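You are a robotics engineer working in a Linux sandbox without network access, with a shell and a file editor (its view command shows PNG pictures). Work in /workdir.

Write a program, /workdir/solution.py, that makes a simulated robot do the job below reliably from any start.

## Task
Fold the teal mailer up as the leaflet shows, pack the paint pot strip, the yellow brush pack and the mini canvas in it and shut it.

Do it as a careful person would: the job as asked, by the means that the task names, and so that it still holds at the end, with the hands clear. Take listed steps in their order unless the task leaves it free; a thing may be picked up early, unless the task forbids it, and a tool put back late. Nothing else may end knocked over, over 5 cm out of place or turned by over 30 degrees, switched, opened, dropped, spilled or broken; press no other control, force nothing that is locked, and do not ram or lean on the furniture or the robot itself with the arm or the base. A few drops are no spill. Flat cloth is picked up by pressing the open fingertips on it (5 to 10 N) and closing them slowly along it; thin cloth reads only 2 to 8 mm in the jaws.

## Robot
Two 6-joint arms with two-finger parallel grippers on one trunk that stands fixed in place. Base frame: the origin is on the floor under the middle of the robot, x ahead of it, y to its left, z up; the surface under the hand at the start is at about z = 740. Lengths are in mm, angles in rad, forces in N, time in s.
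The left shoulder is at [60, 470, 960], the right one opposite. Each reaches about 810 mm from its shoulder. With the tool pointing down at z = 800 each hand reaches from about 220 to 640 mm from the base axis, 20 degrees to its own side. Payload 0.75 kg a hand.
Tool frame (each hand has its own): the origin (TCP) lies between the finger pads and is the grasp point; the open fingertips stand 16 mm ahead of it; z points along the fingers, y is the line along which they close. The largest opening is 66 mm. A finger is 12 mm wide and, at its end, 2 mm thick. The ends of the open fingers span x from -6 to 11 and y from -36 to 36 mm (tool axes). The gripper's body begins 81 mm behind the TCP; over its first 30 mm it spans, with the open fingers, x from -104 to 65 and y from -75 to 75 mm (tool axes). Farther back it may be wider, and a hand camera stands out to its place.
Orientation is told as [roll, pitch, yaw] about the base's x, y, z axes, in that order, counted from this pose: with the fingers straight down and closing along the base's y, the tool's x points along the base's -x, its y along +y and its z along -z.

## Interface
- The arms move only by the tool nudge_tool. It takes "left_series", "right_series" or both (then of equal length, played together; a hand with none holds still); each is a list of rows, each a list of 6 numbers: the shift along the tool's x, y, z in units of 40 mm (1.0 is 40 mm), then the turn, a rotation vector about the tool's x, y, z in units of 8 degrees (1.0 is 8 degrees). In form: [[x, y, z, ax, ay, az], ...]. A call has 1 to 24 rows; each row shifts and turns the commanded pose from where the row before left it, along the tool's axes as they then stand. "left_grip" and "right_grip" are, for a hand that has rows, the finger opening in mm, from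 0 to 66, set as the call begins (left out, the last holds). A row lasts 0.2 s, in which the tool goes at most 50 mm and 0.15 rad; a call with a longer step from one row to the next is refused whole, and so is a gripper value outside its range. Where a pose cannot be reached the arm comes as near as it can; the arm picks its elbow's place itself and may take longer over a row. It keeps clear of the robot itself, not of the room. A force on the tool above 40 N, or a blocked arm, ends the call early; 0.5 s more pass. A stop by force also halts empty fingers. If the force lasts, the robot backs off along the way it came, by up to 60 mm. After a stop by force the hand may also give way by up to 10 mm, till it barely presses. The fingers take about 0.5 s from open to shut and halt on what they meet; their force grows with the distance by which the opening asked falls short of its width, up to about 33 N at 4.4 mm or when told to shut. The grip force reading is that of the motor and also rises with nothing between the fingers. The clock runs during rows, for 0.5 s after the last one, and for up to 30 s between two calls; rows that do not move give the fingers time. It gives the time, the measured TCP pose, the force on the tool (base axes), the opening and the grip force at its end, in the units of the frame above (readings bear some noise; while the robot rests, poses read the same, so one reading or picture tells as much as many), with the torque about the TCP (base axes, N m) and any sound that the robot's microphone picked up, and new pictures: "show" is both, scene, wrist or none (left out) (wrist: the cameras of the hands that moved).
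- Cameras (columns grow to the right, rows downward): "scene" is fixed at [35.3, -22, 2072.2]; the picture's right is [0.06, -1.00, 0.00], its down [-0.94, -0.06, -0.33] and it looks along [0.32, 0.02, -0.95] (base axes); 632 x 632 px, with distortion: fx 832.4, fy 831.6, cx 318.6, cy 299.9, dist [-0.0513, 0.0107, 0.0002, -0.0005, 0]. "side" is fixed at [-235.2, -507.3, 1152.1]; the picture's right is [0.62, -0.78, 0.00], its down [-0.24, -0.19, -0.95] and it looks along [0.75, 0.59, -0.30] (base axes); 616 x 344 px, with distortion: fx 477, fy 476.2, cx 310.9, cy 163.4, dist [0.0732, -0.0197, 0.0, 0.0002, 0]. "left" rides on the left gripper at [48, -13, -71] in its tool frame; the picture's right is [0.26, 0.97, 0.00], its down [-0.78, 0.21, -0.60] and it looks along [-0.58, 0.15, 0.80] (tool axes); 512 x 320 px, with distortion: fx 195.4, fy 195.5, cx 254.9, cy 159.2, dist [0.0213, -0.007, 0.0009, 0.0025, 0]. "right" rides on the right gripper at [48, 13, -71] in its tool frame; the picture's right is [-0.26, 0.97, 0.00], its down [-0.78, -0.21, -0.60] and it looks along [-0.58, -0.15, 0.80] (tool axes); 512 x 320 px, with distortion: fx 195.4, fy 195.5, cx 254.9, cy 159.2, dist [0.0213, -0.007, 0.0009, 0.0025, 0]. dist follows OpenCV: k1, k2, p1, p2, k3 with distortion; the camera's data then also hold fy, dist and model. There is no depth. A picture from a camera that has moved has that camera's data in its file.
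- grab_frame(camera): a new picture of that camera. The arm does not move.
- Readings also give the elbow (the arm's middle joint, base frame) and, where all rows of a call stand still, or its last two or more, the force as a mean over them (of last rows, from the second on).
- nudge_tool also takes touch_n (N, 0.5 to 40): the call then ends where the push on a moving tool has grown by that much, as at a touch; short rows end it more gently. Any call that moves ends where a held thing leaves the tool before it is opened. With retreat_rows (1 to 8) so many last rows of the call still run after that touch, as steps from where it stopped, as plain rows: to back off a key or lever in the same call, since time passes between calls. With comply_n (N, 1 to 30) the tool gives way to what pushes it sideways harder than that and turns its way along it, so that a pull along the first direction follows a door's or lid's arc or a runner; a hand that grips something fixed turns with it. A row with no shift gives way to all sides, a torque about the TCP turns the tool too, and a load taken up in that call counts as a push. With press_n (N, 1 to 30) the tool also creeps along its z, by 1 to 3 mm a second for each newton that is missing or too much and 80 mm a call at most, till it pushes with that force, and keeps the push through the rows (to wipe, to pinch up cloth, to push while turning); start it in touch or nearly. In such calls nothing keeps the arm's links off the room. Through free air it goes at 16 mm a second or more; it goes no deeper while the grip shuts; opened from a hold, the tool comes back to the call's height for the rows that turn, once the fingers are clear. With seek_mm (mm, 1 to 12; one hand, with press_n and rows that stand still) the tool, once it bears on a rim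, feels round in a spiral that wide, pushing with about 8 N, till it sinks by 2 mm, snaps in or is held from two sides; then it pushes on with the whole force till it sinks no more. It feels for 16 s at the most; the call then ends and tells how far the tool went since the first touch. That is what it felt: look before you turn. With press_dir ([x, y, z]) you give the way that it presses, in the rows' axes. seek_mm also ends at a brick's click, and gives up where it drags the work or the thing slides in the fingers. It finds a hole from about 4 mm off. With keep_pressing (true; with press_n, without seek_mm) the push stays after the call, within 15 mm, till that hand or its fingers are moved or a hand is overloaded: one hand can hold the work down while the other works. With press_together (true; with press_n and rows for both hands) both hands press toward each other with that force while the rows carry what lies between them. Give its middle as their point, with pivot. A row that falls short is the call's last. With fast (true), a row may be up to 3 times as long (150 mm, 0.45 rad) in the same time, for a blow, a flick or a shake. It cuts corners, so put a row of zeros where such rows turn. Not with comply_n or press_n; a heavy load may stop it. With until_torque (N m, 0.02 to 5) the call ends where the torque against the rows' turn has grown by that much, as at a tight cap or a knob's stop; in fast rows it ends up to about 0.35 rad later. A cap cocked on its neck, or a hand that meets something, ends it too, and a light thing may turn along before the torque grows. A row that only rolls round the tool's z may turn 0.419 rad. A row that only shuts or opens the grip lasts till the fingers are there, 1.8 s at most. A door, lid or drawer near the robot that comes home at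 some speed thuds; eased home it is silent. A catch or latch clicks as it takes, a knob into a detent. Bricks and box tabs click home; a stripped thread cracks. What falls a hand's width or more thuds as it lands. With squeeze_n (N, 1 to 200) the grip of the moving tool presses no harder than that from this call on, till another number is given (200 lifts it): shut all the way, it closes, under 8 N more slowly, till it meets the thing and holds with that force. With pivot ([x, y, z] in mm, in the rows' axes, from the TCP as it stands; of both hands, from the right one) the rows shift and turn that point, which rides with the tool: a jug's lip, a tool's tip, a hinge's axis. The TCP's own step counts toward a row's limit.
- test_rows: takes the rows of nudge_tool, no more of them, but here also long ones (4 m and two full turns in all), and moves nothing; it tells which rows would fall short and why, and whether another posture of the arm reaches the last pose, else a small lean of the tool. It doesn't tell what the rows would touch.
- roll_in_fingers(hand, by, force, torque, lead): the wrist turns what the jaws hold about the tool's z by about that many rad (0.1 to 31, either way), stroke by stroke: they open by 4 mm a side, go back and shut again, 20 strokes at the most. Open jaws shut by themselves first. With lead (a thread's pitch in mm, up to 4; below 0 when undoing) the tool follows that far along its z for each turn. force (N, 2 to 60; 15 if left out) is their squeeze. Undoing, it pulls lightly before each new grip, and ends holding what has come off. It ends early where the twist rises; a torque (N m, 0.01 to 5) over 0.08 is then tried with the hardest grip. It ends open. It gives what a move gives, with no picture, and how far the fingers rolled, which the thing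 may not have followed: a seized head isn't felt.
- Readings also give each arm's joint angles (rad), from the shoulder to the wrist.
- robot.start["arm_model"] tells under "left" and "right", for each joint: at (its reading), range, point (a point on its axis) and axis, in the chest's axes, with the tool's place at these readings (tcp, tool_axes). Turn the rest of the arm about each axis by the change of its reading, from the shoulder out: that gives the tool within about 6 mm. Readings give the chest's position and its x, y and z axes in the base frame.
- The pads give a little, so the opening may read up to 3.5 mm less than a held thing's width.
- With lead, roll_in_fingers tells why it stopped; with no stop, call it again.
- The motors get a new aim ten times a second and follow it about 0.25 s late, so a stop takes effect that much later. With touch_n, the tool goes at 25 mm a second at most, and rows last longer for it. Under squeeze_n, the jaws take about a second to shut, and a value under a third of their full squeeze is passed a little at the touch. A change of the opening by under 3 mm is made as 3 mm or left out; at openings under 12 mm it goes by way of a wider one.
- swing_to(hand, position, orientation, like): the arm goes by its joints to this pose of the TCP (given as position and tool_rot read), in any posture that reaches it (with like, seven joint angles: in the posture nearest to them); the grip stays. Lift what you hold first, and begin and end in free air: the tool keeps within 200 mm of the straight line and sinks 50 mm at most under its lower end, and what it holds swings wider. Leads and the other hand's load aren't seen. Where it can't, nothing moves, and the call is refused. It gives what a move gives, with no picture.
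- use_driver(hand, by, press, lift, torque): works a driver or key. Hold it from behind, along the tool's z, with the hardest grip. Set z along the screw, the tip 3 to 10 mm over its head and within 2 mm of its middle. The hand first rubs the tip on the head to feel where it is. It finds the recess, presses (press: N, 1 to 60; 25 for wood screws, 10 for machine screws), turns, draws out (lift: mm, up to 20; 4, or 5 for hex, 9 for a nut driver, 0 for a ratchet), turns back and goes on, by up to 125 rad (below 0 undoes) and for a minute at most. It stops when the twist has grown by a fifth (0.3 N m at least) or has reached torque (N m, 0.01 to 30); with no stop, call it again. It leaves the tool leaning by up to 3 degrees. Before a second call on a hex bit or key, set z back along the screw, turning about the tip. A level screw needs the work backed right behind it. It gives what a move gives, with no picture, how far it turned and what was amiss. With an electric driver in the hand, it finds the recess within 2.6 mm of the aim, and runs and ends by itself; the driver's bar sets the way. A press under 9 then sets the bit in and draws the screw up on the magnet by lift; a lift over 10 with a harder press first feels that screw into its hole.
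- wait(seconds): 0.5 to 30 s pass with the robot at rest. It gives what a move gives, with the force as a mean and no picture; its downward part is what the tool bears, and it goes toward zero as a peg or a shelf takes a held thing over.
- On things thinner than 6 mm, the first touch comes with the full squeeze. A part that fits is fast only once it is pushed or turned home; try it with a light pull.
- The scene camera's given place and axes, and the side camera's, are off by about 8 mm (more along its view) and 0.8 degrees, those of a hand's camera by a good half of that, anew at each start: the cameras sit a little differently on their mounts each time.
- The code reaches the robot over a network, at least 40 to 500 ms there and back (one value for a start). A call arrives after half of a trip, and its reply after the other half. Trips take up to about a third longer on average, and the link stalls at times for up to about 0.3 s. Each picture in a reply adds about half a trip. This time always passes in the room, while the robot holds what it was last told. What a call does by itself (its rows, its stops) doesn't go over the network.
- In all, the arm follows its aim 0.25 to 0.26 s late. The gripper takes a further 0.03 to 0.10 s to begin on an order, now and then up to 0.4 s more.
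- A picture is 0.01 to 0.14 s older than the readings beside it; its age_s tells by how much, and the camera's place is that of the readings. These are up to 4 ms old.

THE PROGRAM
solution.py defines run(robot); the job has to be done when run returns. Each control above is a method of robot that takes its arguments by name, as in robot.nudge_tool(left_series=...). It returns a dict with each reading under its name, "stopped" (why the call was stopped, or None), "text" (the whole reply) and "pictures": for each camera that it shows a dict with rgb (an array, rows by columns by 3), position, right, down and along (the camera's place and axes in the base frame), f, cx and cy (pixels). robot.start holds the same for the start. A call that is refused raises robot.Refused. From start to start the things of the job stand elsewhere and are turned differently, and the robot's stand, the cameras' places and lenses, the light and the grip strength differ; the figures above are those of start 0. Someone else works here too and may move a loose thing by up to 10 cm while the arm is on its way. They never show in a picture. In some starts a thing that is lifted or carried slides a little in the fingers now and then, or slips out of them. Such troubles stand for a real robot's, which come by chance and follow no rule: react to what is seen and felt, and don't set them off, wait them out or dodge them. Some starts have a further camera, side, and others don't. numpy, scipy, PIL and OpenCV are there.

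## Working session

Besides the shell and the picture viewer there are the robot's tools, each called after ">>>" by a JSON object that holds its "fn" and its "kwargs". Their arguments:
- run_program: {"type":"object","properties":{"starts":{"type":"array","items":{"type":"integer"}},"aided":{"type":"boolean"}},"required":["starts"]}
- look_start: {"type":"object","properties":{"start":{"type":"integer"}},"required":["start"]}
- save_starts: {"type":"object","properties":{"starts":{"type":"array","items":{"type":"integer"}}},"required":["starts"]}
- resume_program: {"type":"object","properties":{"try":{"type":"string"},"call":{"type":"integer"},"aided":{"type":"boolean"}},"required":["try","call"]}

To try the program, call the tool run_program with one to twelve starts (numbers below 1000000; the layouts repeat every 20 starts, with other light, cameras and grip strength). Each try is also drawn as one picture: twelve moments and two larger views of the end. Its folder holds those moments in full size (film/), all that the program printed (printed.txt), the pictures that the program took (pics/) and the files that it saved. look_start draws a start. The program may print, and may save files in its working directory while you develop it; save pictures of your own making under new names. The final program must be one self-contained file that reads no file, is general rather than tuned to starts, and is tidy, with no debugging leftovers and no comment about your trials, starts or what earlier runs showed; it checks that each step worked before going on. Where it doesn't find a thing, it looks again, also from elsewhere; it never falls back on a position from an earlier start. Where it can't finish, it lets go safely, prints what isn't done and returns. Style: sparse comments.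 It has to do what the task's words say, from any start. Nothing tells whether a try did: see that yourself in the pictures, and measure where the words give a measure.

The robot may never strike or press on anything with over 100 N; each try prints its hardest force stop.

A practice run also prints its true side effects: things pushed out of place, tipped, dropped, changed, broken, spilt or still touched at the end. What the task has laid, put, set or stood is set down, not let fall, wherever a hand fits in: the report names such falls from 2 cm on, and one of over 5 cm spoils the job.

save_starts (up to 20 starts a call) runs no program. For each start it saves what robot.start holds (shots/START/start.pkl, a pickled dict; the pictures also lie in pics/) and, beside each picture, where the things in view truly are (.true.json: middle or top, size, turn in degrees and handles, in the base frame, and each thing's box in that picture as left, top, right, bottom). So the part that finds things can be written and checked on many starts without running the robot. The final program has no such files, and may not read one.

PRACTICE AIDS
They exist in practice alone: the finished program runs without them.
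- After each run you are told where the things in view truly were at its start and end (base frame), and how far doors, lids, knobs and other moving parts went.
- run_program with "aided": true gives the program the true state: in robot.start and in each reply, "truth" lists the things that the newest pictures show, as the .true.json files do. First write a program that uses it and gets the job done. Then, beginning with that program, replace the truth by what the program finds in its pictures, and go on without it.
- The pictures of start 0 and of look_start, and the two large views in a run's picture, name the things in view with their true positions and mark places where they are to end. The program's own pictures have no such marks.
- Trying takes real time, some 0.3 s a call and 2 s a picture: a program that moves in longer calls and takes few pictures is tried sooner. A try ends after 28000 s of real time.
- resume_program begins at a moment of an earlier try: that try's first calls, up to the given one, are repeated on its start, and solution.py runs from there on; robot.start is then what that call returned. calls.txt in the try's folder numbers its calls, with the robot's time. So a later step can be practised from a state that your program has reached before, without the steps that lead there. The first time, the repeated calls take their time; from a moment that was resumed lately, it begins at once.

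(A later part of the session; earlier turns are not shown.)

```bash
cd /workdir && cat src/c_job.py src/dbg.py dev/prim.py dev/stages.py dev/mk
```

```text
def tool(lean_u=0, lean_v=0, spin=0):
    """Tool axes: the hand leans toward +u and +v by these angles, and is spun about its fingers."""
    lean = vec(-lean_v, lean_u, 0)
    return expm(np.radians(lean)) @ rz(spin) @ DOWN


class Job(Rig):
    def __init__(self, robot):
        super().__init__(robot)
        self.scene_fix = np.zeros(6)
        self.place = None

    def view_of(self, name, picture):
        if name == 'scene':
            view = View(picture, picture['position'], camera_axes(picture))
            view.nudge(self.scene_fix)
            return view
        arm = self.left if name == 'left' else self.right
        q = arm.joints_of(picture)
        view = View(picture, *arm.camera_pose(q))
        view.q = q
        return view

    def look(self, name):
        return self.view_of(name, self.call('grab_frame', camera=name)['pictures'][name])

    def at(self, p, R, force=(0, 0, 0)):
        """A pose that is given in the mailer's frame."""
        M = rz(self.place[2])
        return Pose(on_table(self.place, vec(*p)), M @ R, M @ vec(*force))

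    def parked(self, arm):
        return Pose((130, 190 * arm.side, 1000), tool(spin=-70 * arm.side))

    def calibrate(self):
        """Finds both arms' errors, the scene camera's and the blank's place from views of the blank."""
        stations = [(330, 170, 940, 0, 10, -20), (400, 130, 860, -20, 0, 20), (330, 150, 830, 10, 45, -70),
                    (430, 170, 850, 0, 20, -125), (340, 120, 820, 0, 0, -60), (340, 130, 820, -20, 0, 15),
                    (400, 140, 840, 15, 50, -20), (330, 130, 850, 20, 15, -100)]
        for _ in range(3):
            before = self.sight_from_scene()
            self.place = before[1][3]
            sights = []
            for x, y, z, lean_u, lean_v, spin in stations:
                poses = {arm: Pose((x, y * arm.side, z), tool(lean_u, lean_v * arm.side, spin * arm.side))
                         for arm in self.arms}
                pictures = self.move(poses, step=35, free=True, hold=2, show='wrist')['pictures']
                for arm in self.arms:
                    view = self.view_of(arm.name, pictures[arm.name])
                    sight = sight_blank(view, self.place + vec(0, 0, 0))
                    if sight is not None:
                        sights.append((arm, view.q, sight))
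                self.solve_calibration(before, sights)
            self.move({arm: [arm.goal.shifted((0, 40 * arm.side, 100)), self.parked(arm)] for arm in self.arms},
                      step=35, free=True)
            after = self.sight_from_scene()
            self.sights = sights
            if norm(after[1][3] - before[1][3]) < 9 and min(sum(s[0] is arm for s in sights) for arm in self.arms) > 4:
                return
        raise Failed('the hand cameras could not be matched to the blank')

    def sight_from_scene(self):
        for _ in range(3):
            picture = self.call('grab_frame', camera='scene')['pictures']['scene']
            sight = sight_blank(self.view_of('scene', picture), vec(320, 0, 0), half=500, spread=66)
            if sight is not None:
                return (picture['position'], camera_axes(picture)), sight
        raise Failed('no flat mailer in sight')

    def solve_calibration(self, scene, sights):
        sigma = np.r_[CAL_SIGMA, CAL_SIGMA, [10.0] * 3, np.radians([0.8] * 3), 100, 100, 20]
        mean = np.r_[np.zeros(36), self.place]
        (c, R), scene_sight = scene

        def errors(z):
            x = mean + z * sigma
            cal = {self.left: x[:15], self.right: x[15:30]}
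            out = [sight_error(sight, *arm.camera_pose(q, cal[arm]), x[36:]) for arm, q, sight in sights]
            out = [e / (1 + e @ e / 40) ** 0.25 for e in out]
            return np.concatenate([z, sight_error(scene_sight, c + x[30:33], expm(x[33:36]) @ R, x[36:])] + out)

        now = np.r_[self.left.cal, self.right.cal, self.scene_fix, self.place]
        fit = least_squares(errors, (now - mean) / sigma, method='lm', xtol=1e-4, ftol=1e-4)
        x = mean + fit.x * sigma
        self.left.cal, self.right.cal, self.scene_fix, self.place = x[:15], x[15:30], x[30:36], x[36:]
        self.misfit = np.linalg.norm(fit.fun[39:].reshape(-1, 6), axis=1)
        for arm in self.arms:
            arm.goal = arm.pose(arm.aim)


import pickle, time, base64, zlib, traceback
np.set_printoptions(precision=1, suppress=True, linewidth=220)
REF = {'teal mailer': (0, 0), 'back wall': (91.1, 0), 'front wall': (-90.9, 0), 'lid': (180.4, 0), 'tuck flap': (266, 0)}
for _n, _s in (('left', 1), ('right', -1)):
    REF.update({_n + ' back ear': (89.7, _s * 127.3), _n + ' front ear': (-89.7, _s * 127.3), _n + ' inner wall': (0, _s * 198.35), _n + ' outer wall': (0, _s * 133), _n + ' wall top': (0, _s * 165.8), _n + ' lid wing': (181.7, _s * 113.8)})


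class Dbg(Job):
    def __init__(s, robot):
        s.n = 0; s.T = {}; s.fresh = set(); s.log = []; s.lines = []; s.pics = []; s.npic = 0; s.fix = None; s.verbose = True
        super().__init__(robot)
        s.note(robot.start)

    def note(s, r):
        for t in r.get('truth', []): s.T[t['name'].replace('teal mailer ', '')] = t
        s.fresh = {t['name'].replace('teal mailer ', '') for t in r.get('truth', [])}

    def call(s, name, **args):
        h = s.heard
        r = super().call(name, **args); s.n += 1; s.note(r); s.reply = r
        if r['stopped']: s.say('STOP', r['stopped'], '|', r['text'].split('t: ')[0][:200].replace('\n', ' '))
        if s.heard != h: s.say('SOUND', s.heard[len(h):])
        s.log.append(dict(n=s.n, name=name, text=r['text'], t=r.get('t'), **{a.name: dict(q=a.q, aim=a.aim, cmd=a.command, way=a.way, felt=a.felt, mom=r.get(a.name + '_moment'), w=a.width, goal=(a.goal.p, a.goal.R, a.goal.force), cal=a.cal) for a in s.arms}, truth=r.get('truth'), pictures=r.get('pictures') or None, scene_fix=s.scene_fix, place=s.place))
        return r

    def say(s, *a):
        line = '%d ' % s.n + ' '.join(str(x) for x in a); s.lines.append(line)
        if s.verbose: print(line)

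    def true_place(s):
        if s.fix is None or all(abs(s.T[n].get('now', 0)) < 1 for n in s.fresh):
            names = [n for n in s.fresh if n in REF]
            a = np.array([complex(*REF[n]) for n in names]); b = np.array([complex(*s.T[n]['centre'][:2]) for n in names])
            r = np.sum((b - b.mean()) * np.conj(a - a.mean())); r /= abs(r); o = b.mean() - r * a.mean()
            p = vec(o.real, o.imag, np.degrees(np.angle(r)))
        else:
            m = s.T['teal mailer']; p = vec(*m['centre'][:2], (m['yaw'] + 270) % 360 - 180)
        if s.fix is None:
            dy = s.place[2] - p[2]; s.fix = vec(*(s.place[:2] - rz(dy)[:2, :2] @ p[:2]), dy)
        return vec(*(rz(s.fix[2])[:2, :2] @ p[:2] + s.fix[:2]), p[2] + s.fix[2])

    def angles(s):
        if not s.T: return ''
        ab = lambda n: ''.join(w[0] for w in n.split()) if ' ' in n else n
        m = s.T['teal mailer']; d = s.true_place() - s.place
        return 'box %s t%s z%d ' % (np.r_[rz(-s.place[2])[:2, :2] @ d[:2], d[2]], m['tilt'], m['centre'][2] - 741) + ' '.join('%s=%.0f' % (ab(n), s.T[n]['now']) for n in sorted(s.fresh) if abs(s.T[n].get('now', 0)) > 0.5 and n not in getattr(s, 'mute', ()))

    def rep(s, tag, *arms):
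        M = rz(s.place[2]); o = tag + ' '
        for a in arms:
            p = a.pose().p
            o += '%s %s e%s F%s w%.0f | ' % (a.name[0].upper(), M.T @ (p - vec(*s.place[:2], TABLE)), M.T @ (p - a.goal.p), np.round(M.T @ a.felt).astype(int), a.width)
        s.say(o + s.angles())

    def snap(s, *cams):
        fr = set()
        for c in cams:
            s.call('grab_frame', camera=c); fr |= s.fresh
        s.fresh = fr
        s.say('snap', s.angles())

    def save(s):
        pickle.dump(s.log, open('log.pkl', 'wb')); open('lines.txt', 'w').write('\n'.join(s.lines) + '\n')

    def checkpoint(s, tag):
        skip = ('robot', 'log', 'lines', 'pics', 'left', 'right', 'arms', 'reply', 'sights')
        plain = lambda a: {k: ((v.p, v.R, v.force) if isinstance(v, Pose) else v) for k, v in a.__dict__.items()}
        d = dict(job={k: v for k, v in s.__dict__.items() if k not in skip}, left=plain(s.left), right=plain(s.right))
        open('state_%s.txt' % tag, 'w').write('STATE = %r\n' % base64.b64encode(zlib.compress(pickle.dumps(d))).decode())
        s.say('checkpoint', tag)

    @classmethod
    def restore(cls, robot, state):
        d = pickle.loads(zlib.decompress(base64.b64decode(state)))
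        s = cls.__new__(cls); s.__dict__.update(d['job']); s.robot = robot; s.log = []; s.lines = []
        for h in ('left', 'right'):
            a = Arm.__new__(Arm); a.__dict__.update(d[h]); a.goal = Pose(*a.goal); setattr(s, h, a)
        s.arms = s.left, s.right
        return s


STATE = None
def run(robot):
    j = Dbg.restore(robot, STATE) if STATE else Dbg(robot)
    try:
        experiment(j)
    except Exception:
        j.say(traceback.format_exc()[-700:])
    j.save()
UP = vec(0, 0, 1)
def cs(t): return np.cos(np.radians(t)), np.sin(np.radians(t))
def loc(j, a): return rz(-j.place[2]) @ (a.pose().p - vec(*j.place[:2], TABLE))
def T(a, u, v, k): return tool(u, v * a.side, k * a.side)
def hold(j, a, u, v, R, F=16, via=90, w=0):
    j.move({a: a.route(j.at((u, v, via), R))}, grip={a: w}, free=True)
    j.reach({a: j.at((u, v, 14), R)})
    j.move({a: j.at((u, v, 3 + w / 2 * abs(R[2, 1])), R, (0, 0, -4))}, step=4)
    j.move({a: j.at(loc(j, a), R, (0, 0, -F))}, step=4); j.rep('hold', a)
def unhold(j, a, up=80):
    g = a.goal
    j.move({a: [g.pushing((0, 0, 0)), g.pushing((0, 0, 0)).shifted(g.R[:, 2] * -12)]}, step=5, hold=0)
    j.move({a: a.goal.shifted((0, 0, up))}, free=True)
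def slide(j, to, u, lean, F=9):
    P = lambda a, z, f=0: j.at((u, 135 * a.side, z), T(a, lean, 3, -90), (0, 0, -f))
    j.move({a: a.route(P(a, 70)) for a in j.arms}, grip={a: 0 for a in j.arms}, free=True)
    j.reach({a: P(a, 13) for a in j.arms})
    j.move({a: P(a, 4, F) for a in j.arms}, step=4)
    at = {a: loc(j, a) for a in j.arms}
    Q = lambda a, z, f: j.at(at[a] + UP * z, T(a, lean, 3, -90), UP * -f)
    start = j.place.copy(); to = vec(*to); paths = {a: [] for a in j.arms}
    n = int(max(norm(to[:2] - start[:2]), 2 * abs(to[2] - start[2])) / 10) + 2
    for k in range(1, n + 1):
        j.place = start + (to - start) * k / n
        for a in j.arms:
            q = Q(a, 0, F); paths[a].append(q.pushing(q.force + unit(q.p - (paths[a][-1] if paths[a] else a.pose()).p) * vec(1, 1, 0) * .45 * F))
    j.move(paths, step=10); j.rep('slid', *j.arms)
    j.move({a: [Q(a, 0, 0), Q(a, 10, 0)] for a in j.arms}, step=5, hold=0)
    j.move({a: Q(a, 80, 0) for a in j.arms}, free=True, show='wrist'); j.rep('up')
    j.place = j.true_place()

def on(name, angles, u, v, z=1.35):
    R, t = folded(angles)[name]; return R @ vec(u, v, z) + t
def other(j, a): return j.right if a is j.left else j.left
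def against(j, a, poses, k=.55):
    """the holder pushes back"""
    b = other(j, a); g = b.goal
    if g.force[2] > -8: return {a: poses}
    def aimed(p):
        F, d = p.force * vec(1, 1, 0), (g.p - p.p) * vec(1, 1, 0)
        side = np.cross(UP, F)
        return p.pushing(p.force + side * np.clip(.7 * (side @ d) / max(F @ d, 1e-6), -.4, .4)) if F @ d > 0 else p
    poses = [aimed(p) for p in poses]
    return {a: poses, b: [g.pushing((-k * p.force[0], -k * p.force[1], g.force[2])) for p in poses]}
def sweep(j, a, path, stops, f=0., step=5, tag='', gain=.4, fmax=16, f0=0, quiet=False, **k):
    """path(t) -> p, R, force; adds a force along the path that makes up for the lag"""
    way = lambda t: unit(path(t + .5)[0] - path(t - .5)[0])
    for t0, t1 in zip(stops, stops[1:]):
        ts = np.linspace(t0, t1, max(1, int(abs(t1 - t0) / step)) + 1)
        ps = []
        for i, t in enumerate(ts):
            p, R, F = path(t); ps.append(j.at(p, R, F + way(t) * (f0 + (f - f0) * i / (len(ts) - 1))))
        j.move(against(j, a, ps[1:]), step=30, hold=0, **k)
        lag = (path(t1)[0] - loc(j, a)) @ way(t1)
        if not quiet or t1 == stops[-1]: j.rep('%s %d f %.1f lag %.1f' % (tag, t1, f, lag), a)
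        f0, f = f, np.clip(f + gain * lag, 0, fmax)
    return f0
def peel(j, a, hinge, out, L, stops, w=36, F=8, D=3, lean=10, f=2, spin=0, sink=10, release=True):
    hinge, out = vec(*hinge), vec(*out, 0)
    R = tool(lean * out[0], lean * out[1], spin * a.side)
    off = -R[:, 1] * np.sign(R[:, 1] @ out) * w / 2
    rad = lambda th: -(out * cs(th)[0] + UP * cs(th)[1])
    edge = lambda th, r=L: hinge - r * rad(th)
    e = edge(0) + off
    j.move({a: a.route(j.at(e + out * 7 + UP * 60, R))}, grip={a: w}, free=True)
    j.reach({a: j.at(e + out * 7 + UP * 8, R)}, tolerance=2.5)
    j.move({a: j.at(e + out * 6, R, (0, 0, -D))}, step=3)
    e[2] = loc(j, a)[2]
    j.move(against(j, a, [j.at(e + out * 3, R, -UP * D), j.at(e, R, rad(0) * 8 - UP * D), j.at(e, R, rad(0) * F - UP * sink)]), step=2, hold=2); j.rep('in', a)
    d = loc(j, a) - edge(0) - off
    sweep(j, a, lambda t: (edge(t) + off + d, R, rad(t) * F * np.interp(t, [30, 70], [1, .7])), stops, f=f, step=3, tag='peel', gain=.3, quiet=True)
    t = stops[-1] * .5
    if release:
        j.move(against(j, a, [j.at(edge(t + 8) + off + d, R, rad(t) * 5), j.at(edge(t, L + 2) + off, R), j.at(edge(t, L + 16) + off, R), j.at(edge(t, L + 24) + off + UP * 10, R)]), step=6, show='wrist'); j.rep('off')
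def ear(j, a, end, top=150, dwell=0):
    s = a.side; wall = {1: 'back', -1: 'front'}[end]; name = '%s %s ear' % (a.name, wall)
    th = j.T[wall + ' wall']['now']; R = T(a, 0, 52, -90)
    def path(t):
        M, o = folded({wall + ' wall': th, name: t})[name]; n = -M[:, 2]
        return M @ vec(end * 86, s * 143, 1.35) + o + n * (1.35 + 2 * abs(n @ R[:, 1]) + 6 * abs(n @ R[:, 0])), R, UP * 0
    p = path(-22)[0]
    j.reach({a: a.route(j.at(p - R[:, 2] * 60 + UP * 30, R)) + [j.at(p, R)]}, grip={a: 0}, tolerance=3)
    sweep(j, a, path, [-22, 20, 60, 100, 130, top], f=2, step=8, tag=name, fmax=9, quiet=True)
    if dwell: j.call('wait', seconds=dwell); j.snap(a.name)
    sweep(j, a, path, [top, 68], f=0, step=10, tag='back', fmax=0)
    j.move({a: a.goal.shifted(a.goal.R[:, 2] * -70)}, free=True)
def inner_point(a, al, be, r, u=-10):
    n = a.name
    M, o = folded({n + ' outer wall': al, n + ' wall top': be / 2, n + ' inner wall': be / 2})[n + ' inner wall']
    return M @ vec(u, a.side * (169.1 + r), -.5) + o
def roll(j, a, u=-10):
    s = a.side
    def pose(p, w, lu, lv, F=(0, 0, 0)):
        R = T(a, lu, lv, 0); y = R[:, 1] * np.sign(R[1, 1] * s)
        return j.at(p + y * (w / 2 + 2), R, vec(*F) * vec(1, s, 1))
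    P = lambda al, be, r=35: inner_point(a, al, be, r, u)
    p = P(0, 30, 40)
    j.reach({a: a.route(pose(p + vec(0, 40 * s, 25), 0, 0, 50)) + [pose(p + vec(0, 22 * s, 0), 0, 0, 50)]}, grip={a: 0}, tolerance=3); j.rep('scoop', a)
    steps = [([(0, 40, 0, 0, 50), (15, 40, 0, -3, 46), (30, 40, 0, -6, 40), (45, 40, 0, -10, 32), (62, 40, 0, -15, 22)], 0), ([(80, 42, 28, -20, 12, 30), (90, 50, 28, -20, 8, 28), (90, 68, 28, -20, 4, 28)], 28)]
    for ks, w in steps:
        j.move(against(j, a, [pose(P(al, be, *r), w, lu, lv, (0, -1.5, 0)) for al, be, w, lu, lv, *r in ks]), grip={a: w}, step=10)
    j.snap(a.name); j.rep('over', a)
    R = T(a, -20, 0, 0)
    j.move(against(j, a, [j.at((u, s * 81, 70), R), j.at((u, s * 81, 66), R, (0, 0, -4))]), step=4, show='wrist'); j.rep('on top', a)
    for F in (12, 22):
        j.move({a: j.at((u, s * 81, 63), R, (0, 0, -F))}, step=4, hold=4, show='wrist'); j.rep('iron %d' % F, a)
    j.move({a: [j.at((u, s * 83, 63), R, (0, 0, -22)), j.at((u, s * 79, 63), R, (0, 0, -22))] * 2}, step=4, hold=2, show='wrist'); j.rep('wiggle', a)
    j.move({a: [j.at((u, s * 81, 64), R), j.at((u, s * 81, 69), R)]}, step=4, show='wrist'); j.rep('lift', a)
    j.move({a: j.at((u, s * 80, 68), R, (0, -s, 0))}, grip={a: 62}, hold=3, show='wrist'); j.rep('wide', a)
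def square(j, b):
    R = T(b, 0, 60, -90); P = lambda z, F=0: j.at((0, 90 * b.side, z), R, (0, 0, -F))
    j.reach({b: b.route(j.at((-10, 115 * b.side, 110), R)) + [P(72)]}, grip={b: 50}, tolerance=2.5)
    j.move({b: P(56, 10)}, step=4, show='wrist'); j.rep('on ears', b)
    for w in (38, 26):
        j.move({b: P(53, 12)}, grip={b: w}, step=4, hold=2, show='wrist'); j.rep('ears %d' % w, b)
def seat(j, a, u=-10, N=14, F=26):
    s = a.side; R = T(a, -20, 0, 0)
    for w, z in ((56, 46), (47, 33), (38, 23), (28, 16), (0, 14)):
        j.move({a: j.at((u, s * (106 - max(w, 12) / 2), z), R, (0, 0, -2))}, grip={a: w}, step=6, hold=2)
    j.snap(a.name); j.rep('close', a)
    j.move({a: j.at(loc(j, a), R, (0, 0, -F))}, grip={a: 0}, squeeze_n=N, step=3, hold=4, show='wrist'); j.rep('down', a)
    j.move({a: a.pose()}, hold=1)
    v = loc(j, a)[1]
    j.move({a: a.goal}, grip={a: 30}, hold=3, squeeze_n=200)
    j.move({a: [j.at((u, v, 30), R), j.at((u - 8, v, 90), R)]}, step=10, show='wrist'); j.rep('up', a)
def erect(j, a, end, top=94, dwell=5, start=55):
    s = a.side; wall = {1: 'back', -1: 'front'}[end] + ' wall'
    R = T(a, 22, 52, -90) if end > 0 else T(a, -8, 30, -90)
    def path(t):
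        M, o = folded({wall: t})[wall]; n = -M[:, 2]
        return M @ vec(end * 100, s * 84, 1.35) + o + n * (1.35 + 2 * abs(n @ R[:, 1]) + 6 * abs(n @ R[:, 0])), R, UP * 0
    p = path(start)[0]
    j.reach({a: a.route(j.at(p - R[:, 2] * 70 + UP * 10, R)) + [j.at(p, R)]}, grip={a: 0}, tolerance=3)
    sweep(j, a, path, [start, top], f=2, step=5, tag=wall, show='wrist', fmax=9)
    j.move({a: [j.at(*path(70)), j.at(*path(70)).shifted(a.goal.R[:, 2] * -80)]}, free=True)
def back_grip(j, t, w, r=22):
    M, o = folded({'back wall': t, 'left lid wing': w})['left lid wing']
    return M @ vec(168, 92 + r, 1.35) + o, M @ rz(-10) @ T(j.left, 0, 90, 180)
def back_path(j):
    def path(t, N=0):
        p, M = back_grip(j, t, np.interp(t, [0, 30, 60, 90, 120, 150, 165], [41, 36, 20, 0, -20, -28, -30]))
        return p, M, -vec(cs(t)[0], 0, cs(t)[1]) * np.interp(t, [0, 60, 98, 120, 160], [0, 2, 13, 9, 0])
    return path
def back_end(j, f):
    L, R = j.arms; path = back_path(j)
    unhold(j, R, 10)
    j.move({R: [R.goal.shifted((-40, -80, 40)), j.at((-80, -240, 170), T(R, -10, 15, -90))]}, free=True)
    sweep(j, L, path, [98, 115, 130, 145, 154], f=f, f0=f, tag='back', fmax=16, quiet=True)
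    j.call('wait', seconds=6); j.snap('scene')
    sweep(j, L, lambda t: path(t)[:2] + (UP * -4,), [154, 120, 90], f=0, tag='back', fmax=0, quiet=True)
    j.move({L: L.goal.pushing((0, 0, 0))}, grip={L: 60}, hold=3)
    j.move({L: L.goal.shifted((0, 70, 30))}, step=10); j.snap('scene')
def front(j):
    L, R = j.arms
    j.move({L: L.route(j.at((-100, 60, 130), T(L, -5, 5, -90))), R: R.route(j.at((-10, -170, 100), T(R, 0, 25, 0)))}, free=True)
    hold(j, R, 25, -126, T(R, 0, 28, 0), 19, via=50)
    peel(j, L, (-61.5, -82, 1.35), (-1, 0), 58.5, [0, 10, 25, 42, 60], spin=-90, f=3, F=16)
    V = -72
    Rr = T(L, -13, 20, -90); off = Rr[:, 1] * np.sign(Rr[0, 1]) * 18
    def path(t):
        rad = vec(-cs(t)[0], 0, cs(t)[1]); nrm = vec(cs(t)[1], 0, cs(t)[0])
        p = vec(-61.5, V, 1.35) + off - 1.35 * nrm
        p = p + (rad * 58.5 + vec(.26, 0, -.97) * 13 if t < 75 else rad * 45.5)
        return p, Rr, -rad * np.interp(t, [15, 28, 60, 90, 150], [0, 7, 6, 3, 3])
    p = path(25)[0]
    j.reach({L: [j.at(p + vec(-14, 0, 12), Rr), j.at(p + vec(-8, 0, 0), Rr)]}, step=10)
    sweep(j, L, path, [25, 40, 57, 75, 95, 115, 135, 153], f=4, tag='front', quiet=True)
    j.call('wait', seconds=6); j.snap('left')
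    sweep(j, L, lambda t: path(t)[:2] + (UP * 0,), [153, 75], f=0, tag='front', fmax=0, quiet=True)
    j.move({L: [L.goal.shifted((-10, 0, 5)), L.goal.shifted((-15, 20, 70))]}, step=10)
    unhold(j, R); j.snap('scene')
def ears(j):
    L, R = j.arms
    for a, b in ((R, L), (L, R)):
        j.move({a: a.route(j.at((-60, 240 * a.side, 150), T(a, 0, 30, -90))), b: b.route(j.at((-15, 130 * b.side, 130), T(b, -20, 15, 0)))}, free=True)
        hold(j, b, -12, 50 * b.side, T(b, -20, 15, 0), 19)
        j.T['front wall']['now'] = j.T['back wall']['now'] = 84
        ear(j, a, -1, 140, 4)
        j.T['front wall']['now'] = j.T['back wall']['now'] = 84
        ear(j, a, 1, 138, 4)
        if a is R: unhold(j, b, 110); j.snap('scene'); j.place = j.true_place()
#!/bin/bash
cd /workdir; cat src/[a-c]_*.py $(ls src/[d-h]_*.py 2>/dev/null) src/dbg.py dev/prim.py dev/stages.py dev/$1.py $2 > solution.py; python3 -c "import ast;ast.parse(open('/workdir/solution.py').read())"
```

```bash
cd /workdir && cat src/b_vision.py; for f in x10 x17 x18 x20 x22 x24; do echo "## $f"; cat dev/$f.py; done; cat dev/hand.py dev/dry.py
```

```text
CARD = 2.7
HALF_OUTLINE = [(-110, 0), (-113, 7), (-120, 10), (-120, 101), (-117.8, 102), (-116, 133), (-102, 157), (-67, 157),
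                (-61.5, 155), (-61.5, 163), (-58, 164), (-55, 226.7), (55, 226.7), (58, 164), (61.5, 163),
                (61.5, 155), (67, 157), (102, 157), (116, 133), (118, 102), (122, 95), (125, 100), (129, 107.5),
                (136, 117), (148, 127.5), (172, 141.5), (216, 141.5), (233, 94), (240.5, 93), (241, 88), (274, 88),
                (283, 85.5), (289.5, 79), (292, 70), (292, 0)]
OUTLINE = np.array(HALF_OUTLINE + [(u, -v) for u, v in HALF_OUTLINE[-2:0:-1]], float)

SIDES = {1: 'left', -1: 'right'}


class Panel:
    """A panel of the flat blank: u runs from the front wall to the lid, v to the left."""

    def __init__(self, parent, hinge, outward, outline):
        self.parent, self.outline = parent, np.array(outline, float)
        self.hinge, self.outward = vec(*hinge, CARD / 2), vec(*outward, 0)


def make_panels():
    whole = lambda half: half + [(u, -v) for u, v in half[::-1] if v]
    panels = {
        'base': Panel(None, (0, 0), (0, 0), whole([(-61.5, 103.2), (61.5, 103.2)])),
        'front wall': Panel('base', (-61.5, 0), (-1, 0),
                            whole([(-110, 0), (-113, 7), (-120, 10), (-120, 100), (-61.5, 100)])),
        'back wall': Panel('base', (61.5, 0), (1, 0), whole([(61.5, 100), (120.4, 100)])),
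        'lid': Panel('back wall', (120.4, 0), (1, 0), whole([(120.4, 92), (240.2, 92)])),
        'tuck flap': Panel('lid', (240.2, 0), (1, 0), whole([(240.2, 88), (274, 88), (283, 85.5), (289.5, 79),
                                                             (292, 70)]))}
    ear = [(64, 100), (67, 157), (102, 157), (116, 133), (118, 100)]
    wing = [(123, 92), (125, 100), (129, 107.5), (136, 117), (148, 127.5), (172, 141.5), (216, 141.5), (233, 92)]
    for s, side in SIDES.items():
        for name, parent, hinge, outline in (
                ('front ear', 'front wall', 100, [(-u, v) for u, v in ear]),
                ('back ear', 'back wall', 100, ear),
                ('outer wall', 'base', 103.2, [(-61.5, 103.2), (-61.5, 162.4), (61.5, 162.4), (61.5, 103.2)]),
                ('wall top', side + ' outer wall', 162.4, [(-60, 162.4), (-58, 169.1), (58, 169.1), (60, 162.4)]),
                ('inner wall', side + ' wall top', 169.1, [(-58, 169.1), (-55, 226.7), (55, 226.7), (58, 169.1)]),
                ('lid wing', 'lid', 92, wing)):
            panels[side + ' ' + name] = Panel(parent, (0, s * hinge), (0, s), [(u, s * v) for u, v in outline])
    return panels


PANELS = make_panels()


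def folded(angles):
    """For each panel the turn and shift that take it from the flat blank to its folded place."""
    frames = {'base': (np.eye(3), np.zeros(3))}
    for name, panel in PANELS.items():
        if panel.parent:
            R, t = frames[panel.parent]
            E = turn(1, -panel.outward[0] * np.radians(angles.get(name, 0))) if panel.outward[0] else \
                turn(0, panel.outward[1] * np.radians(angles.get(name, 0)))
            frames[name] = R @ E, t + R @ (panel.hinge - E @ panel.hinge)
    return frames


class View:
    """A picture with the best known pose of its camera."""

    def __init__(self, picture, place, axes):
        self.lens = {k: picture[k] for k in ('f', 'cx', 'cy')}
        self.lens.update(fy=picture.get('fy', picture['f']), dist=picture.get('dist', np.zeros(5)))
        self.c, self.R = place, axes
        self.rgb = cv2.GaussianBlur(picture['rgb'].astype(np.float32), (0, 0), 0.7)
        red, green = self.rgb[..., 0], self.rgb[..., 1]
        self.teal = (green - red) / (green + red + 20)
        self.light = self.rgb.mean(2)

    def project(self, points, nudge=None):
        c, R = (self.c, self.R) if nudge is None else (self.c + nudge[:3], expm(nudge[3:]) @ self.R)
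        X = (points - c) @ R
        depth = np.maximum(X[..., 2], 1)
        x, y = X[..., 0] / depth, X[..., 1] / depth
        k1, k2, p1, p2, k3 = self.lens['dist']
        r2 = np.minimum(x * x + y * y, 3.2)
        g = 1 + r2 * (k1 + r2 * (k2 + r2 * k3))
        return np.stack([self.lens['f'] * (x * g + 2 * p1 * x * y + p2 * (r2 + 2 * x * x)) + self.lens['cx'],
                         self.lens['fy'] * (y * g + p1 * (r2 + 2 * y * y) + 2 * p2 * x * y) + self.lens['cy']], -1)

    def depth(self, points):
        return (points - self.c) @ self.R[:, 2]

    def nudge(self, d):
        self.c, self.R = self.c + d[:3], expm(d[3:]) @ self.R

    def from_above(self, image, middle, half, res, z):
        """The image as it lies on the level z: rows run along x, columns along y."""
        ticks = np.arange(-half, half + 1e-6, res)
        x, y = np.meshgrid(middle[0] + ticks, middle[1] + ticks, indexing='ij')
        points = np.stack([x, y, np.full_like(x, z)], -1)
        pixels = np.where(self.depth(points)[..., None] > 20, self.project(points), -9)
        return sample(image, pixels)


def sample(image, pixels):
    pixels = pixels.astype(np.float32)
    return cv2.remap(image, pixels[..., 0], pixels[..., 1], cv2.INTER_LINEAR, borderValue=(np.nan,) * 4)


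def along_polygon(corners, spacing):
    """Points on a polygon's sides, and the sides' directions."""
    points, ways = [], []
    for a, b in zip(corners, np.roll(corners, -1, 0)):
        n = int(norm(b - a) / spacing)
        points += [a + (b - a) * (i + 0.5) / n for i in range(n)]
        ways += [unit(b - a)] * n
    return np.array(points), np.array(ways)


def on_table(place, points):
    """From the mailer's frame (x, y, yaw in degrees) to the base frame."""
    return vec(place[0], place[1], TABLE) + points @ rz(place[2]).T


def search_blank(view, middle, half, yaws):
    """Coarse place of the flat blank, by matching its shape."""
    res = 5.0
    teal = view.from_above(view.teal, middle, half, res, TABLE + CARD)
    light = view.from_above(view.light, middle, half, res, TABLE + CARD)
    card = teal > 0.15
    if card.sum() < 500:
        return None
    score = np.float32(card - 0.5 * ((teal < -0.03) & (light > 1.4 * np.median(light[card]))))
    pad, best = 66, (0, None)
    score = np.pad(score, pad)
    for yaw in yaws:
        shape = np.zeros((2 * pad + 1,) * 2, np.uint8)
        corners = OUTLINE @ rz(yaw)[:2, :2].T / res + pad
        cv2.fillPoly(shape, [np.round(corners[:, ::-1] * 16).astype(np.int32)], 1, shift=4)
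        match = cv2.matchTemplate(score, shape.astype(np.float32), cv2.TM_CCORR)
        i, j = np.unravel_index(match.argmax(), match.shape)
        if match[i, j] > best[0]:
            best = match[i, j], vec(middle[0] - half + i * res, middle[1] - half + j * res, yaw)
    return best[1] if best[0] > 0.6 * card.sum() else None


def outline_edges(view, points, ways, outward, radius):
    """Where teal ends and something lighter begins, looked for across each model edge."""
    at = view.project(points)
    t = view.project(points + ways) - at
    normal = np.c_[-t[:, 1], t[:, 0]] / (np.linalg.norm(t, axis=1)[:, None] + 1e-9)
    normal *= np.sign(np.sum(normal * (view.project(points + outward) - at), 1))[:, None]
    d = np.arange(-radius - 3, radius + 3.01, 0.5)
    lines = at[:, None] + normal[:, None] * d[None, :, None]
    teal, light = sample(view.teal, lines), sample(view.light, lines)
    fall = teal[:, 4:-8] - teal[:, 8:-4]
    ok = (teal[:, :-12] > 0.15) & (teal[:, 12:] < 0) & (light[:, 12:] > 0.8 * light[:, :-12]) & np.isfinite(fall)
    score = np.where(ok, fall, 0) * (1 - 0.3 * (d[6:-6] / radius) ** 2)
    k, i = score.argmax(1), np.arange(len(at))
    good = (score[i, k] > 0.08) & (view.depth(points) > 20) & (k > 0) & (k < score.shape[1] - 1)
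    k = np.clip(k, 1, score.shape[1] - 2)
    a, b, c = score[i, k - 1], score[i, k], score[i, k + 1]
    offset = d[6:-6][k] + 0.25 * np.clip((c - a) / (2 * b - a - c + 1e-9), -1, 1)
    return good, at + normal * offset[:, None], normal


def fit_camera_to_blank(view, place, radii=(16, 11, 7, 4, 3, 3)):
    """Moves the view's camera till the blank's outline fits. Returns the fit's information matrix."""
    flat, ways = along_polygon(OUTLINE, 4)
    points = on_table(place, np.c_[flat, np.full(len(flat), CARD)])
    ways = np.c_[ways, np.zeros(len(ways))] @ rz(place[2]).T
    outward = np.cross([0, 0, 1.0], ways)
    scale = vec(1, 1, 1, 0.005, 0.005, 0.005)
    for radius in radii:
        good, target, normal = outline_edges(view, points, ways, outward, radius)
        if good.sum() < 50:
            return None
        damping = 0.3 if radius > 8 else 0.02
        fit = least_squares(lambda x: np.r_[np.sum((view.project(points[good], x * scale) - target[good])
                                                   * normal[good], 1), x * damping],
                            np.zeros(6), loss='cauchy', f_scale=max(0.5, radius / 5))
        view.nudge(fit.x * scale)
    if np.median(np.abs(fit.fun[:-6])) > 0.5:
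        return None
    J = fit.jac / scale
    return J.T @ J


def sight_blank(view, place, half=450, spread=9):
    """The camera's pose in the blank's frame and the weight of that measurement, or None."""
    found = search_blank(view, place, half, place[2] + np.arange(-spread, spread + 1, 3))
    if found is None:
        return None
    c, R = view.c, view.R
    information = fit_camera_to_blank(view, found)
    if information is None:
        return None
    rays = (on_table(found, np.array([[0, 0, 0], [0, 99, 0], [0, -99, 0]])) - view.c) @ view.R @ R.T
    middle, a, b = c + rays * (TABLE - c[2]) / rays[:, 2:]
    seen = vec(middle[0], middle[1], np.degrees(np.arctan2(b[0] - a[0], a[1] - b[1])))
    M = rz(found[2])
    frame = np.kron(np.eye(2), M)
    floor = np.diag(np.r_[[0.7] * 3, np.radians([0.2] * 3)] ** 2)
    covariance = frame.T @ np.linalg.inv(information) @ frame * 4 + floor
    return (M.T @ (view.c - vec(found[0], found[1], TABLE)), M.T @ view.R,
            np.linalg.inv(np.linalg.cholesky(covariance)), seen)


def sight_error(sight, c, R, place):
    M = rz(place[2])
    return sight[2] @ np.r_[M.T @ (c - vec(place[0], place[1], TABLE)) - sight[0], logm(M.T @ R @ sight[1].T)]
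## x10
def experiment(j):
    L, R = j.arms
    hold(j, R, 165, -50, T(R, -15, 25, -20), 20)
    peel(j, L, (180, 92, 1.35), (0, 1), 49.5, [0, 15, 35, 55, 78])
    def grip(t, w, r=22):
        M, o = folded({'back wall': t, 'left lid wing': w})['left lid wing']
        return M @ vec(168, 92 + r, 1.35) + o, M @ rz(-10) @ T(L, 0, 90, 180)
    j.reach({L: L.route(L.goal.shifted((0, 0, 40)), j.at(*grip(0, 41, 110))) + [j.at(*grip(0, 41, 58))]}, grip={L: 26})
    j.reach({L: j.at(*grip(0, 41))}, step=8); j.rep('round', L)
    j.move({L: L.goal}, grip={L: 0}, hold=4); j.rep('pinch', L)
    unhold(j, R)
    j.place = j.true_place()
    hold(j, R, -15, 20, T(R, -20, 15, -90), 21)
    j.checkpoint('wing')
    def path(t, N=0):
        p, M = grip(t, np.interp(t, [0, 30, 60, 90, 120, 150, 165], [41, 36, 20, 0, -20, -28, -30]))
        return p, M, -vec(cs(t)[0], 0, cs(t)[1]) * np.interp(t, [0, 60, 98, 120, 160], [0, 2, 13, 9, 0])
    f = sweep(j, L, path, [0, 15, 30, 45, 60, 80, 98], f=2, tag='back', show='wrist')
    j.checkpoint('98')
    unhold(j, R, 10); j.rep('let go', L)
    j.move({R: [R.goal.shifted((-40, -80, 40)), j.at((-80, -240, 170), T(R, -10, 15, -90))]}, free=True); j.snap('scene')
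    sweep(j, L, path, [98, 115, 130, 145, 160], f=f, f0=f, tag='back', show='wrist', fmax=16)
    j.snap('scene')
    sweep(j, L, lambda t: path(t)[:2] + (UP * -4,), [160, 135, 110, 86], f=0, tag='back', fmax=0, show='wrist')
    j.move({L: L.goal.pushing((0, 0, 0))}, grip={L: 60}, hold=3); j.rep('open', L)
    j.move({L: L.goal.shifted((0, 70, 30))}, step=10); j.snap('scene', 'left')
    j.checkpoint('back')
## x17
def experiment(j):
    L, R = j.arms
    j.mute = ('left lid wing', 'right lid wing', 'tuck flap', 'right wall top', 'left wall top')
    back_end(j, 6)
    j.place = j.true_place()
    j.move({L: L.route(L.goal.shifted((-40, 40, 40)), j.at((-25, 200, 130), T(L, 0, 3, -90)))}, free=True)
    slide(j, (412, 15, 0), -25, 0)
    front(j)
    j.place = j.true_place()
    j.checkpoint('front')
    ears(j)
    j.snap('scene'); j.place = j.true_place()
    j.checkpoint('ears')
## x18
def experiment(j):
    L, R = j.arms
    j.mute = ('left lid wing', 'right lid wing', 'tuck flap', 'right wall top', 'right back ear', 'right front ear', 'lid')
    a, b = L, R
    erect(j, a, 1, 86, 0, 62)
    j.move({a: j.at((-20, 220 * a.side, 130), a.goal.R)}, free=True)
    erect(j, a, -1, 86, 0, 62)
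    j.snap('scene'); j.place = j.true_place()
    peel(j, a, (-8, 165.8 * a.side, 1.35), (0, a.side), 61, [0, 15, 35, 55, 78], F=10)
    j.checkpoint('peeled')
    roll(j, a)
    j.snap('scene', 'left', 'right')
    j.checkpoint('lwall')
## x20
def experiment(j):
    L, R = j.arms
    j.mute = ('left lid wing', 'right lid wing', 'tuck flap', 'right wall top', 'right back ear', 'right front ear', 'lid')
    j.place = j.true_place()
    j.snap('left')
    a = L; Rr = T(a, -20, 0, 0)
    j.reach({a: j.at((-8, 98.5, 75), Rr)}, grip={a: 0})
    for F in (6, 12, 20):
        j.move({a: j.at((-8, 98.5, 62), Rr, (0, 0, -F))}, step=4, hold=4, show='wrist'); j.rep('press %d' % F, a)
    j.say(j.reply['text'])
    j.move({a: [j.at((-8, 98.5, 64), Rr), j.at((-30, 60, 120), T(a, -20, -25, 0))]}, step=8, show='wrist'); j.rep('up')
    j.checkpoint('lwall')
## x22
def experiment(j):
    L, R = j.arms
    j.mute = ('left lid wing', 'right lid wing', 'tuck flap', 'right wall top', 'lid')
    a, b = L, R
    peel(j, a, (-8, 165.8 * a.side, 1.35), (0, a.side), 61, [0, 15, 35, 55, 78], F=10)
    roll(j, a)
    unhold(j, b, 80)
    square(j, b)
    seat(j, a)
    j.move({b: [b.goal.pushing((0, 0, 0)).shifted((0, 0, 15)), b.goal.pushing((0, 0, 0)).shifted((-20, -60, 70))]}, step=12)
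    j.mute = ('left lid wing', 'right lid wing', 'tuck flap', 'left back ear', 'left front ear', 'lid', 'left outer wall')
    j.snap('scene'); j.place = j.true_place()
    j.checkpoint('lwall')
    a, b = R, L
    j.move({a: a.route(j.at((-20, 220 * a.side, 130), T(a, 0, 10, 0))), b: b.route(j.at((-15, 70 * b.side, 120), T(b, -20, 15, 0)))}, free=True)
    hold(j, b, -12, 50 * b.side, T(b, -20, 15, 0), 19)
    peel(j, a, (-8, 165.8 * a.side, 1.35), (0, a.side), 61, [0, 15, 35, 55, 78], F=10)
    roll(j, a)
    seat(j, a)
    unhold(j, b, 100)
    j.move({a: a.route(j.at((-60, 230 * a.side, 190), T(a, -20, 20, 0))) for a in j.arms}, free=True)
    j.mute = ()
    j.snap('scene', 'left', 'right')
    j.place = j.true_place()
    j.checkpoint('tray')
## x24
def experiment(j):
    L, R = j.arms
    for a in j.arms: j.swing(a, j.parked(a))
    j.calibrate(); j.verbose = False
    j.snap('scene'); j.place = j.true_place()
    hold(j, R, 165, -50, T(R, -15, 25, -20), 20)
    peel(j, L, (180, 92, 1.35), (0, 1), 49.5, [0, 15, 35, 55, 80], F=11, release=False)
    j.call('wait', seconds=7); j.verbose = True; j.snap('left')
    j.move({L: [L.goal.pushing((0, 0, 0)).shifted(rz(j.place[2]) @ vec(0, 25, -5)), L.goal.pushing((0, 0, 0)).shifted(rz(j.place[2]) @ vec(0, 60, 0))]}, step=8); j.snap('left')
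from scipy.spatial import ConvexHull
def boxpts(x0,x1,y0,y1,z0,z1): return np.array([[x,y,z] for x in (x0,x1) for y in (y0,y1) for z in (z0,z1)],float)
def hand_parts(side,w):
    P={}
    for s in (1,-1):
        P['f%+d'%s]=np.array([[x,s*(w/2+y),z] for z,xs,ys in ((16,(-3,9),(0,2)),(-44,(-24,27),(0,23)),(-81,(-24,27),(0,26))) for x in xs for y in ys],float)
    P['rail']=boxpts(-25,25,-75,75,-95,-78)
    P['d405']=boxpts(-106,-55,-22,22,-150,-100)
    P['mount']=boxpts(-60,0,-15,15,-150,-120)
    P['cam']=boxpts(42,65,-13*side-9,-13*side+9,-90,-68)
    P['wrist']=boxpts(-28,28,-28,28,-228,-95)
    return P
_C={}
def hand_geo(side,w):
    k=side,round(w)
    if k not in _C:
        G={}
        for n,P in hand_parts(side,round(w)).items():
            h=ConvexHull(P); E={tuple(sorted((s[i],s[(i+1)%3]))) for s in h.simplices for i in range(3)}
            G[n]=(np.concatenate([np.linspace(P[a],P[b],max(2,int(norm(P[a]-P[b])/6))) for a,b in E]),h.equations)
        _C[k]=G
    return _C[k]
def clearances(poses,widths,place=None,angles=None):
    """poses: {arm: Pose}; returns {label: distance}"""
    out={};W={}
    for a,ps in poses.items():
        o=ps.p-ps.R@TIP; W[a]={n:(o+P@ps.R.T,E,o,ps.R) for n,(P,E) in hand_geo(a.side,widths[a]).items()}
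        for n,(P,E,o,R) in W[a].items():
            L=a.name[0].upper()+'.'+n
            out[L+'/table']=P[:,2].min()-TABLE
            out[L+'/stand']=np.maximum(P[:,0]-175,P[:,2]-833).min()
            if angles is not None:
                for pn,S in panel_points(place,angles).items():
                    X=(S-o)@R; out[L+'/'+pn]=(X@E[:,:3].T+E[:,3]).max(1).min()-1.35
    if len(W)==2:
        A,B=W.values()
        for n,(P,E,o,R) in A.items():
            for m,(P2,E2,o2,R2) in B.items():
                out['L.%s/R.%s'%(n,m)]=min((((P-o2)@R2)@E2[:,:3].T+E2[:,3]).max(1).min(),(((P2-o)@R)@E[:,:3].T+E[:,3]).max(1).min())
    return out
_PP={}
def panel_points(place,angles):
    if not _PP:
        for n,p in PANELS.items():
            poly=p.outline; lo,hi=poly.min(0),poly.max(0)
            g=np.array([(u,v) for u in np.arange(lo[0],hi[0],5) for v in np.arange(lo[1],hi[1],5) if cv2.pointPolygonTest(poly.astype(np.float32),(u,v),False)>0]).reshape(-1,2)
            g=np.r_[g,along_polygon(poly,2)[0]]; _PP[n]=np.c_[g,np.full(len(g),1.35)]
    F=folded(angles)
    return {n:on_table(place,P@F[n][0].T+F[n][1]) for n,P in _PP.items()}
import sys
exec(open('/workdir/solution.py').read()); exec(open('/workdir/dev/hand.py').read())
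class Rb: pass
class Dry(Dbg):
    """Kinematic dry run: prints the tightest clearances and wrist angles of each move."""
    def __init__(s,place):
        rb=Rb(); rb.start=pickle.load(open('/workdir/shots/16/start.pkl','rb')); super().__init__(rb)
        s.place=vec(*place); s.fold={}; s.trace={a:[] for a in s.arms}; s.verbose=False; s.limit=12; s.T=dict(Dry.T)
        for a in s.arms:
            def rt(pose,near,a=a,f=a.row_to):
                q,row=f(pose,near); s.trace[a].append((pose,q)); return q,row
            a.row_to=rt
    def calibrate(s):
        for a in s.arms: s.swing(a,s.parked(a))
    def true_place(s): return s.place
    def checkpoint(s,t): pass
    def swing(s,a,pose): a.q=a.solve(pose) if pose else a.q; a.restart(a.q)
    def rep(s,tag,*a): pass
    def snap(s,*a): pass
    def call(s,name,**k):
        s.n+=1
        if name=='nudge_tool':
            line=[f for f in traceback.extract_stack() if f.name not in('call','move','reach')][-1]
            worst={};msg=''
            w0={a:a.width for a in s.arms}
            for a in s.arms: a.width=k.get(a.name+'_grip',a.width)
            N=max(map(len,s.trace.values()))
            for i in sorted(set(range(N-1,-1,-3))):
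                for n,d in clearances({a:s.trace[a][i][0] if s.trace[a] else a.goal for a in s.arms},{a:a.width for a in s.arms}).items():
                    if not (n[2]=='f' and n.endswith('table') and d>-2): worst[n]=min(d,worst.get(n,1e9))
            for a in s.arms:
                if s.trace[a]:
                    Q=np.degrees([a.q]+[q for p,q in s.trace[a]]); a.q=s.trace[a][-1][1]
                    if np.abs(Q[:,4]).min()<15 or np.abs(np.diff(Q,axis=0)).max()>14 or Q[:,2].min()<32 or np.abs(Q[:,[3,5]]).max()>160: msg+=' %s J5min %.0f jump %.0f elbow %.0f J46 %.0f'%(a.name,np.abs(Q[:,4]).min(),np.abs(np.diff(Q,axis=0)).max(),Q[:,2].min(),np.abs(Q[:,[3,5]]).max())
                s.trace[a]=[]
            bad=sorted((d,n) for n,d in worst.items() if d<s.limit)[:3]
            if bad or msg: print(s.n,line.name,line.lineno,' '.join('%s %.0f'%(n,d) for d,n in bad),msg)
        return {'stopped':None,'text':'','pictures':{}}
Dry.T={k:dict(now=75) for k in ("front wall","back wall")}
if __name__=='__main__':
    for pl in eval(sys.argv[1]) if len(sys.argv)>1 else [(350,-20,-3)]:
        j=Dry(pl); j.calibrate()
        try: experiment(j); print('done',pl,j.n)
        except Failed as e: print(j.n,e,[(f.name,f.lineno) for f in traceback.extract_tb(e.__traceback__)][1:])
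```

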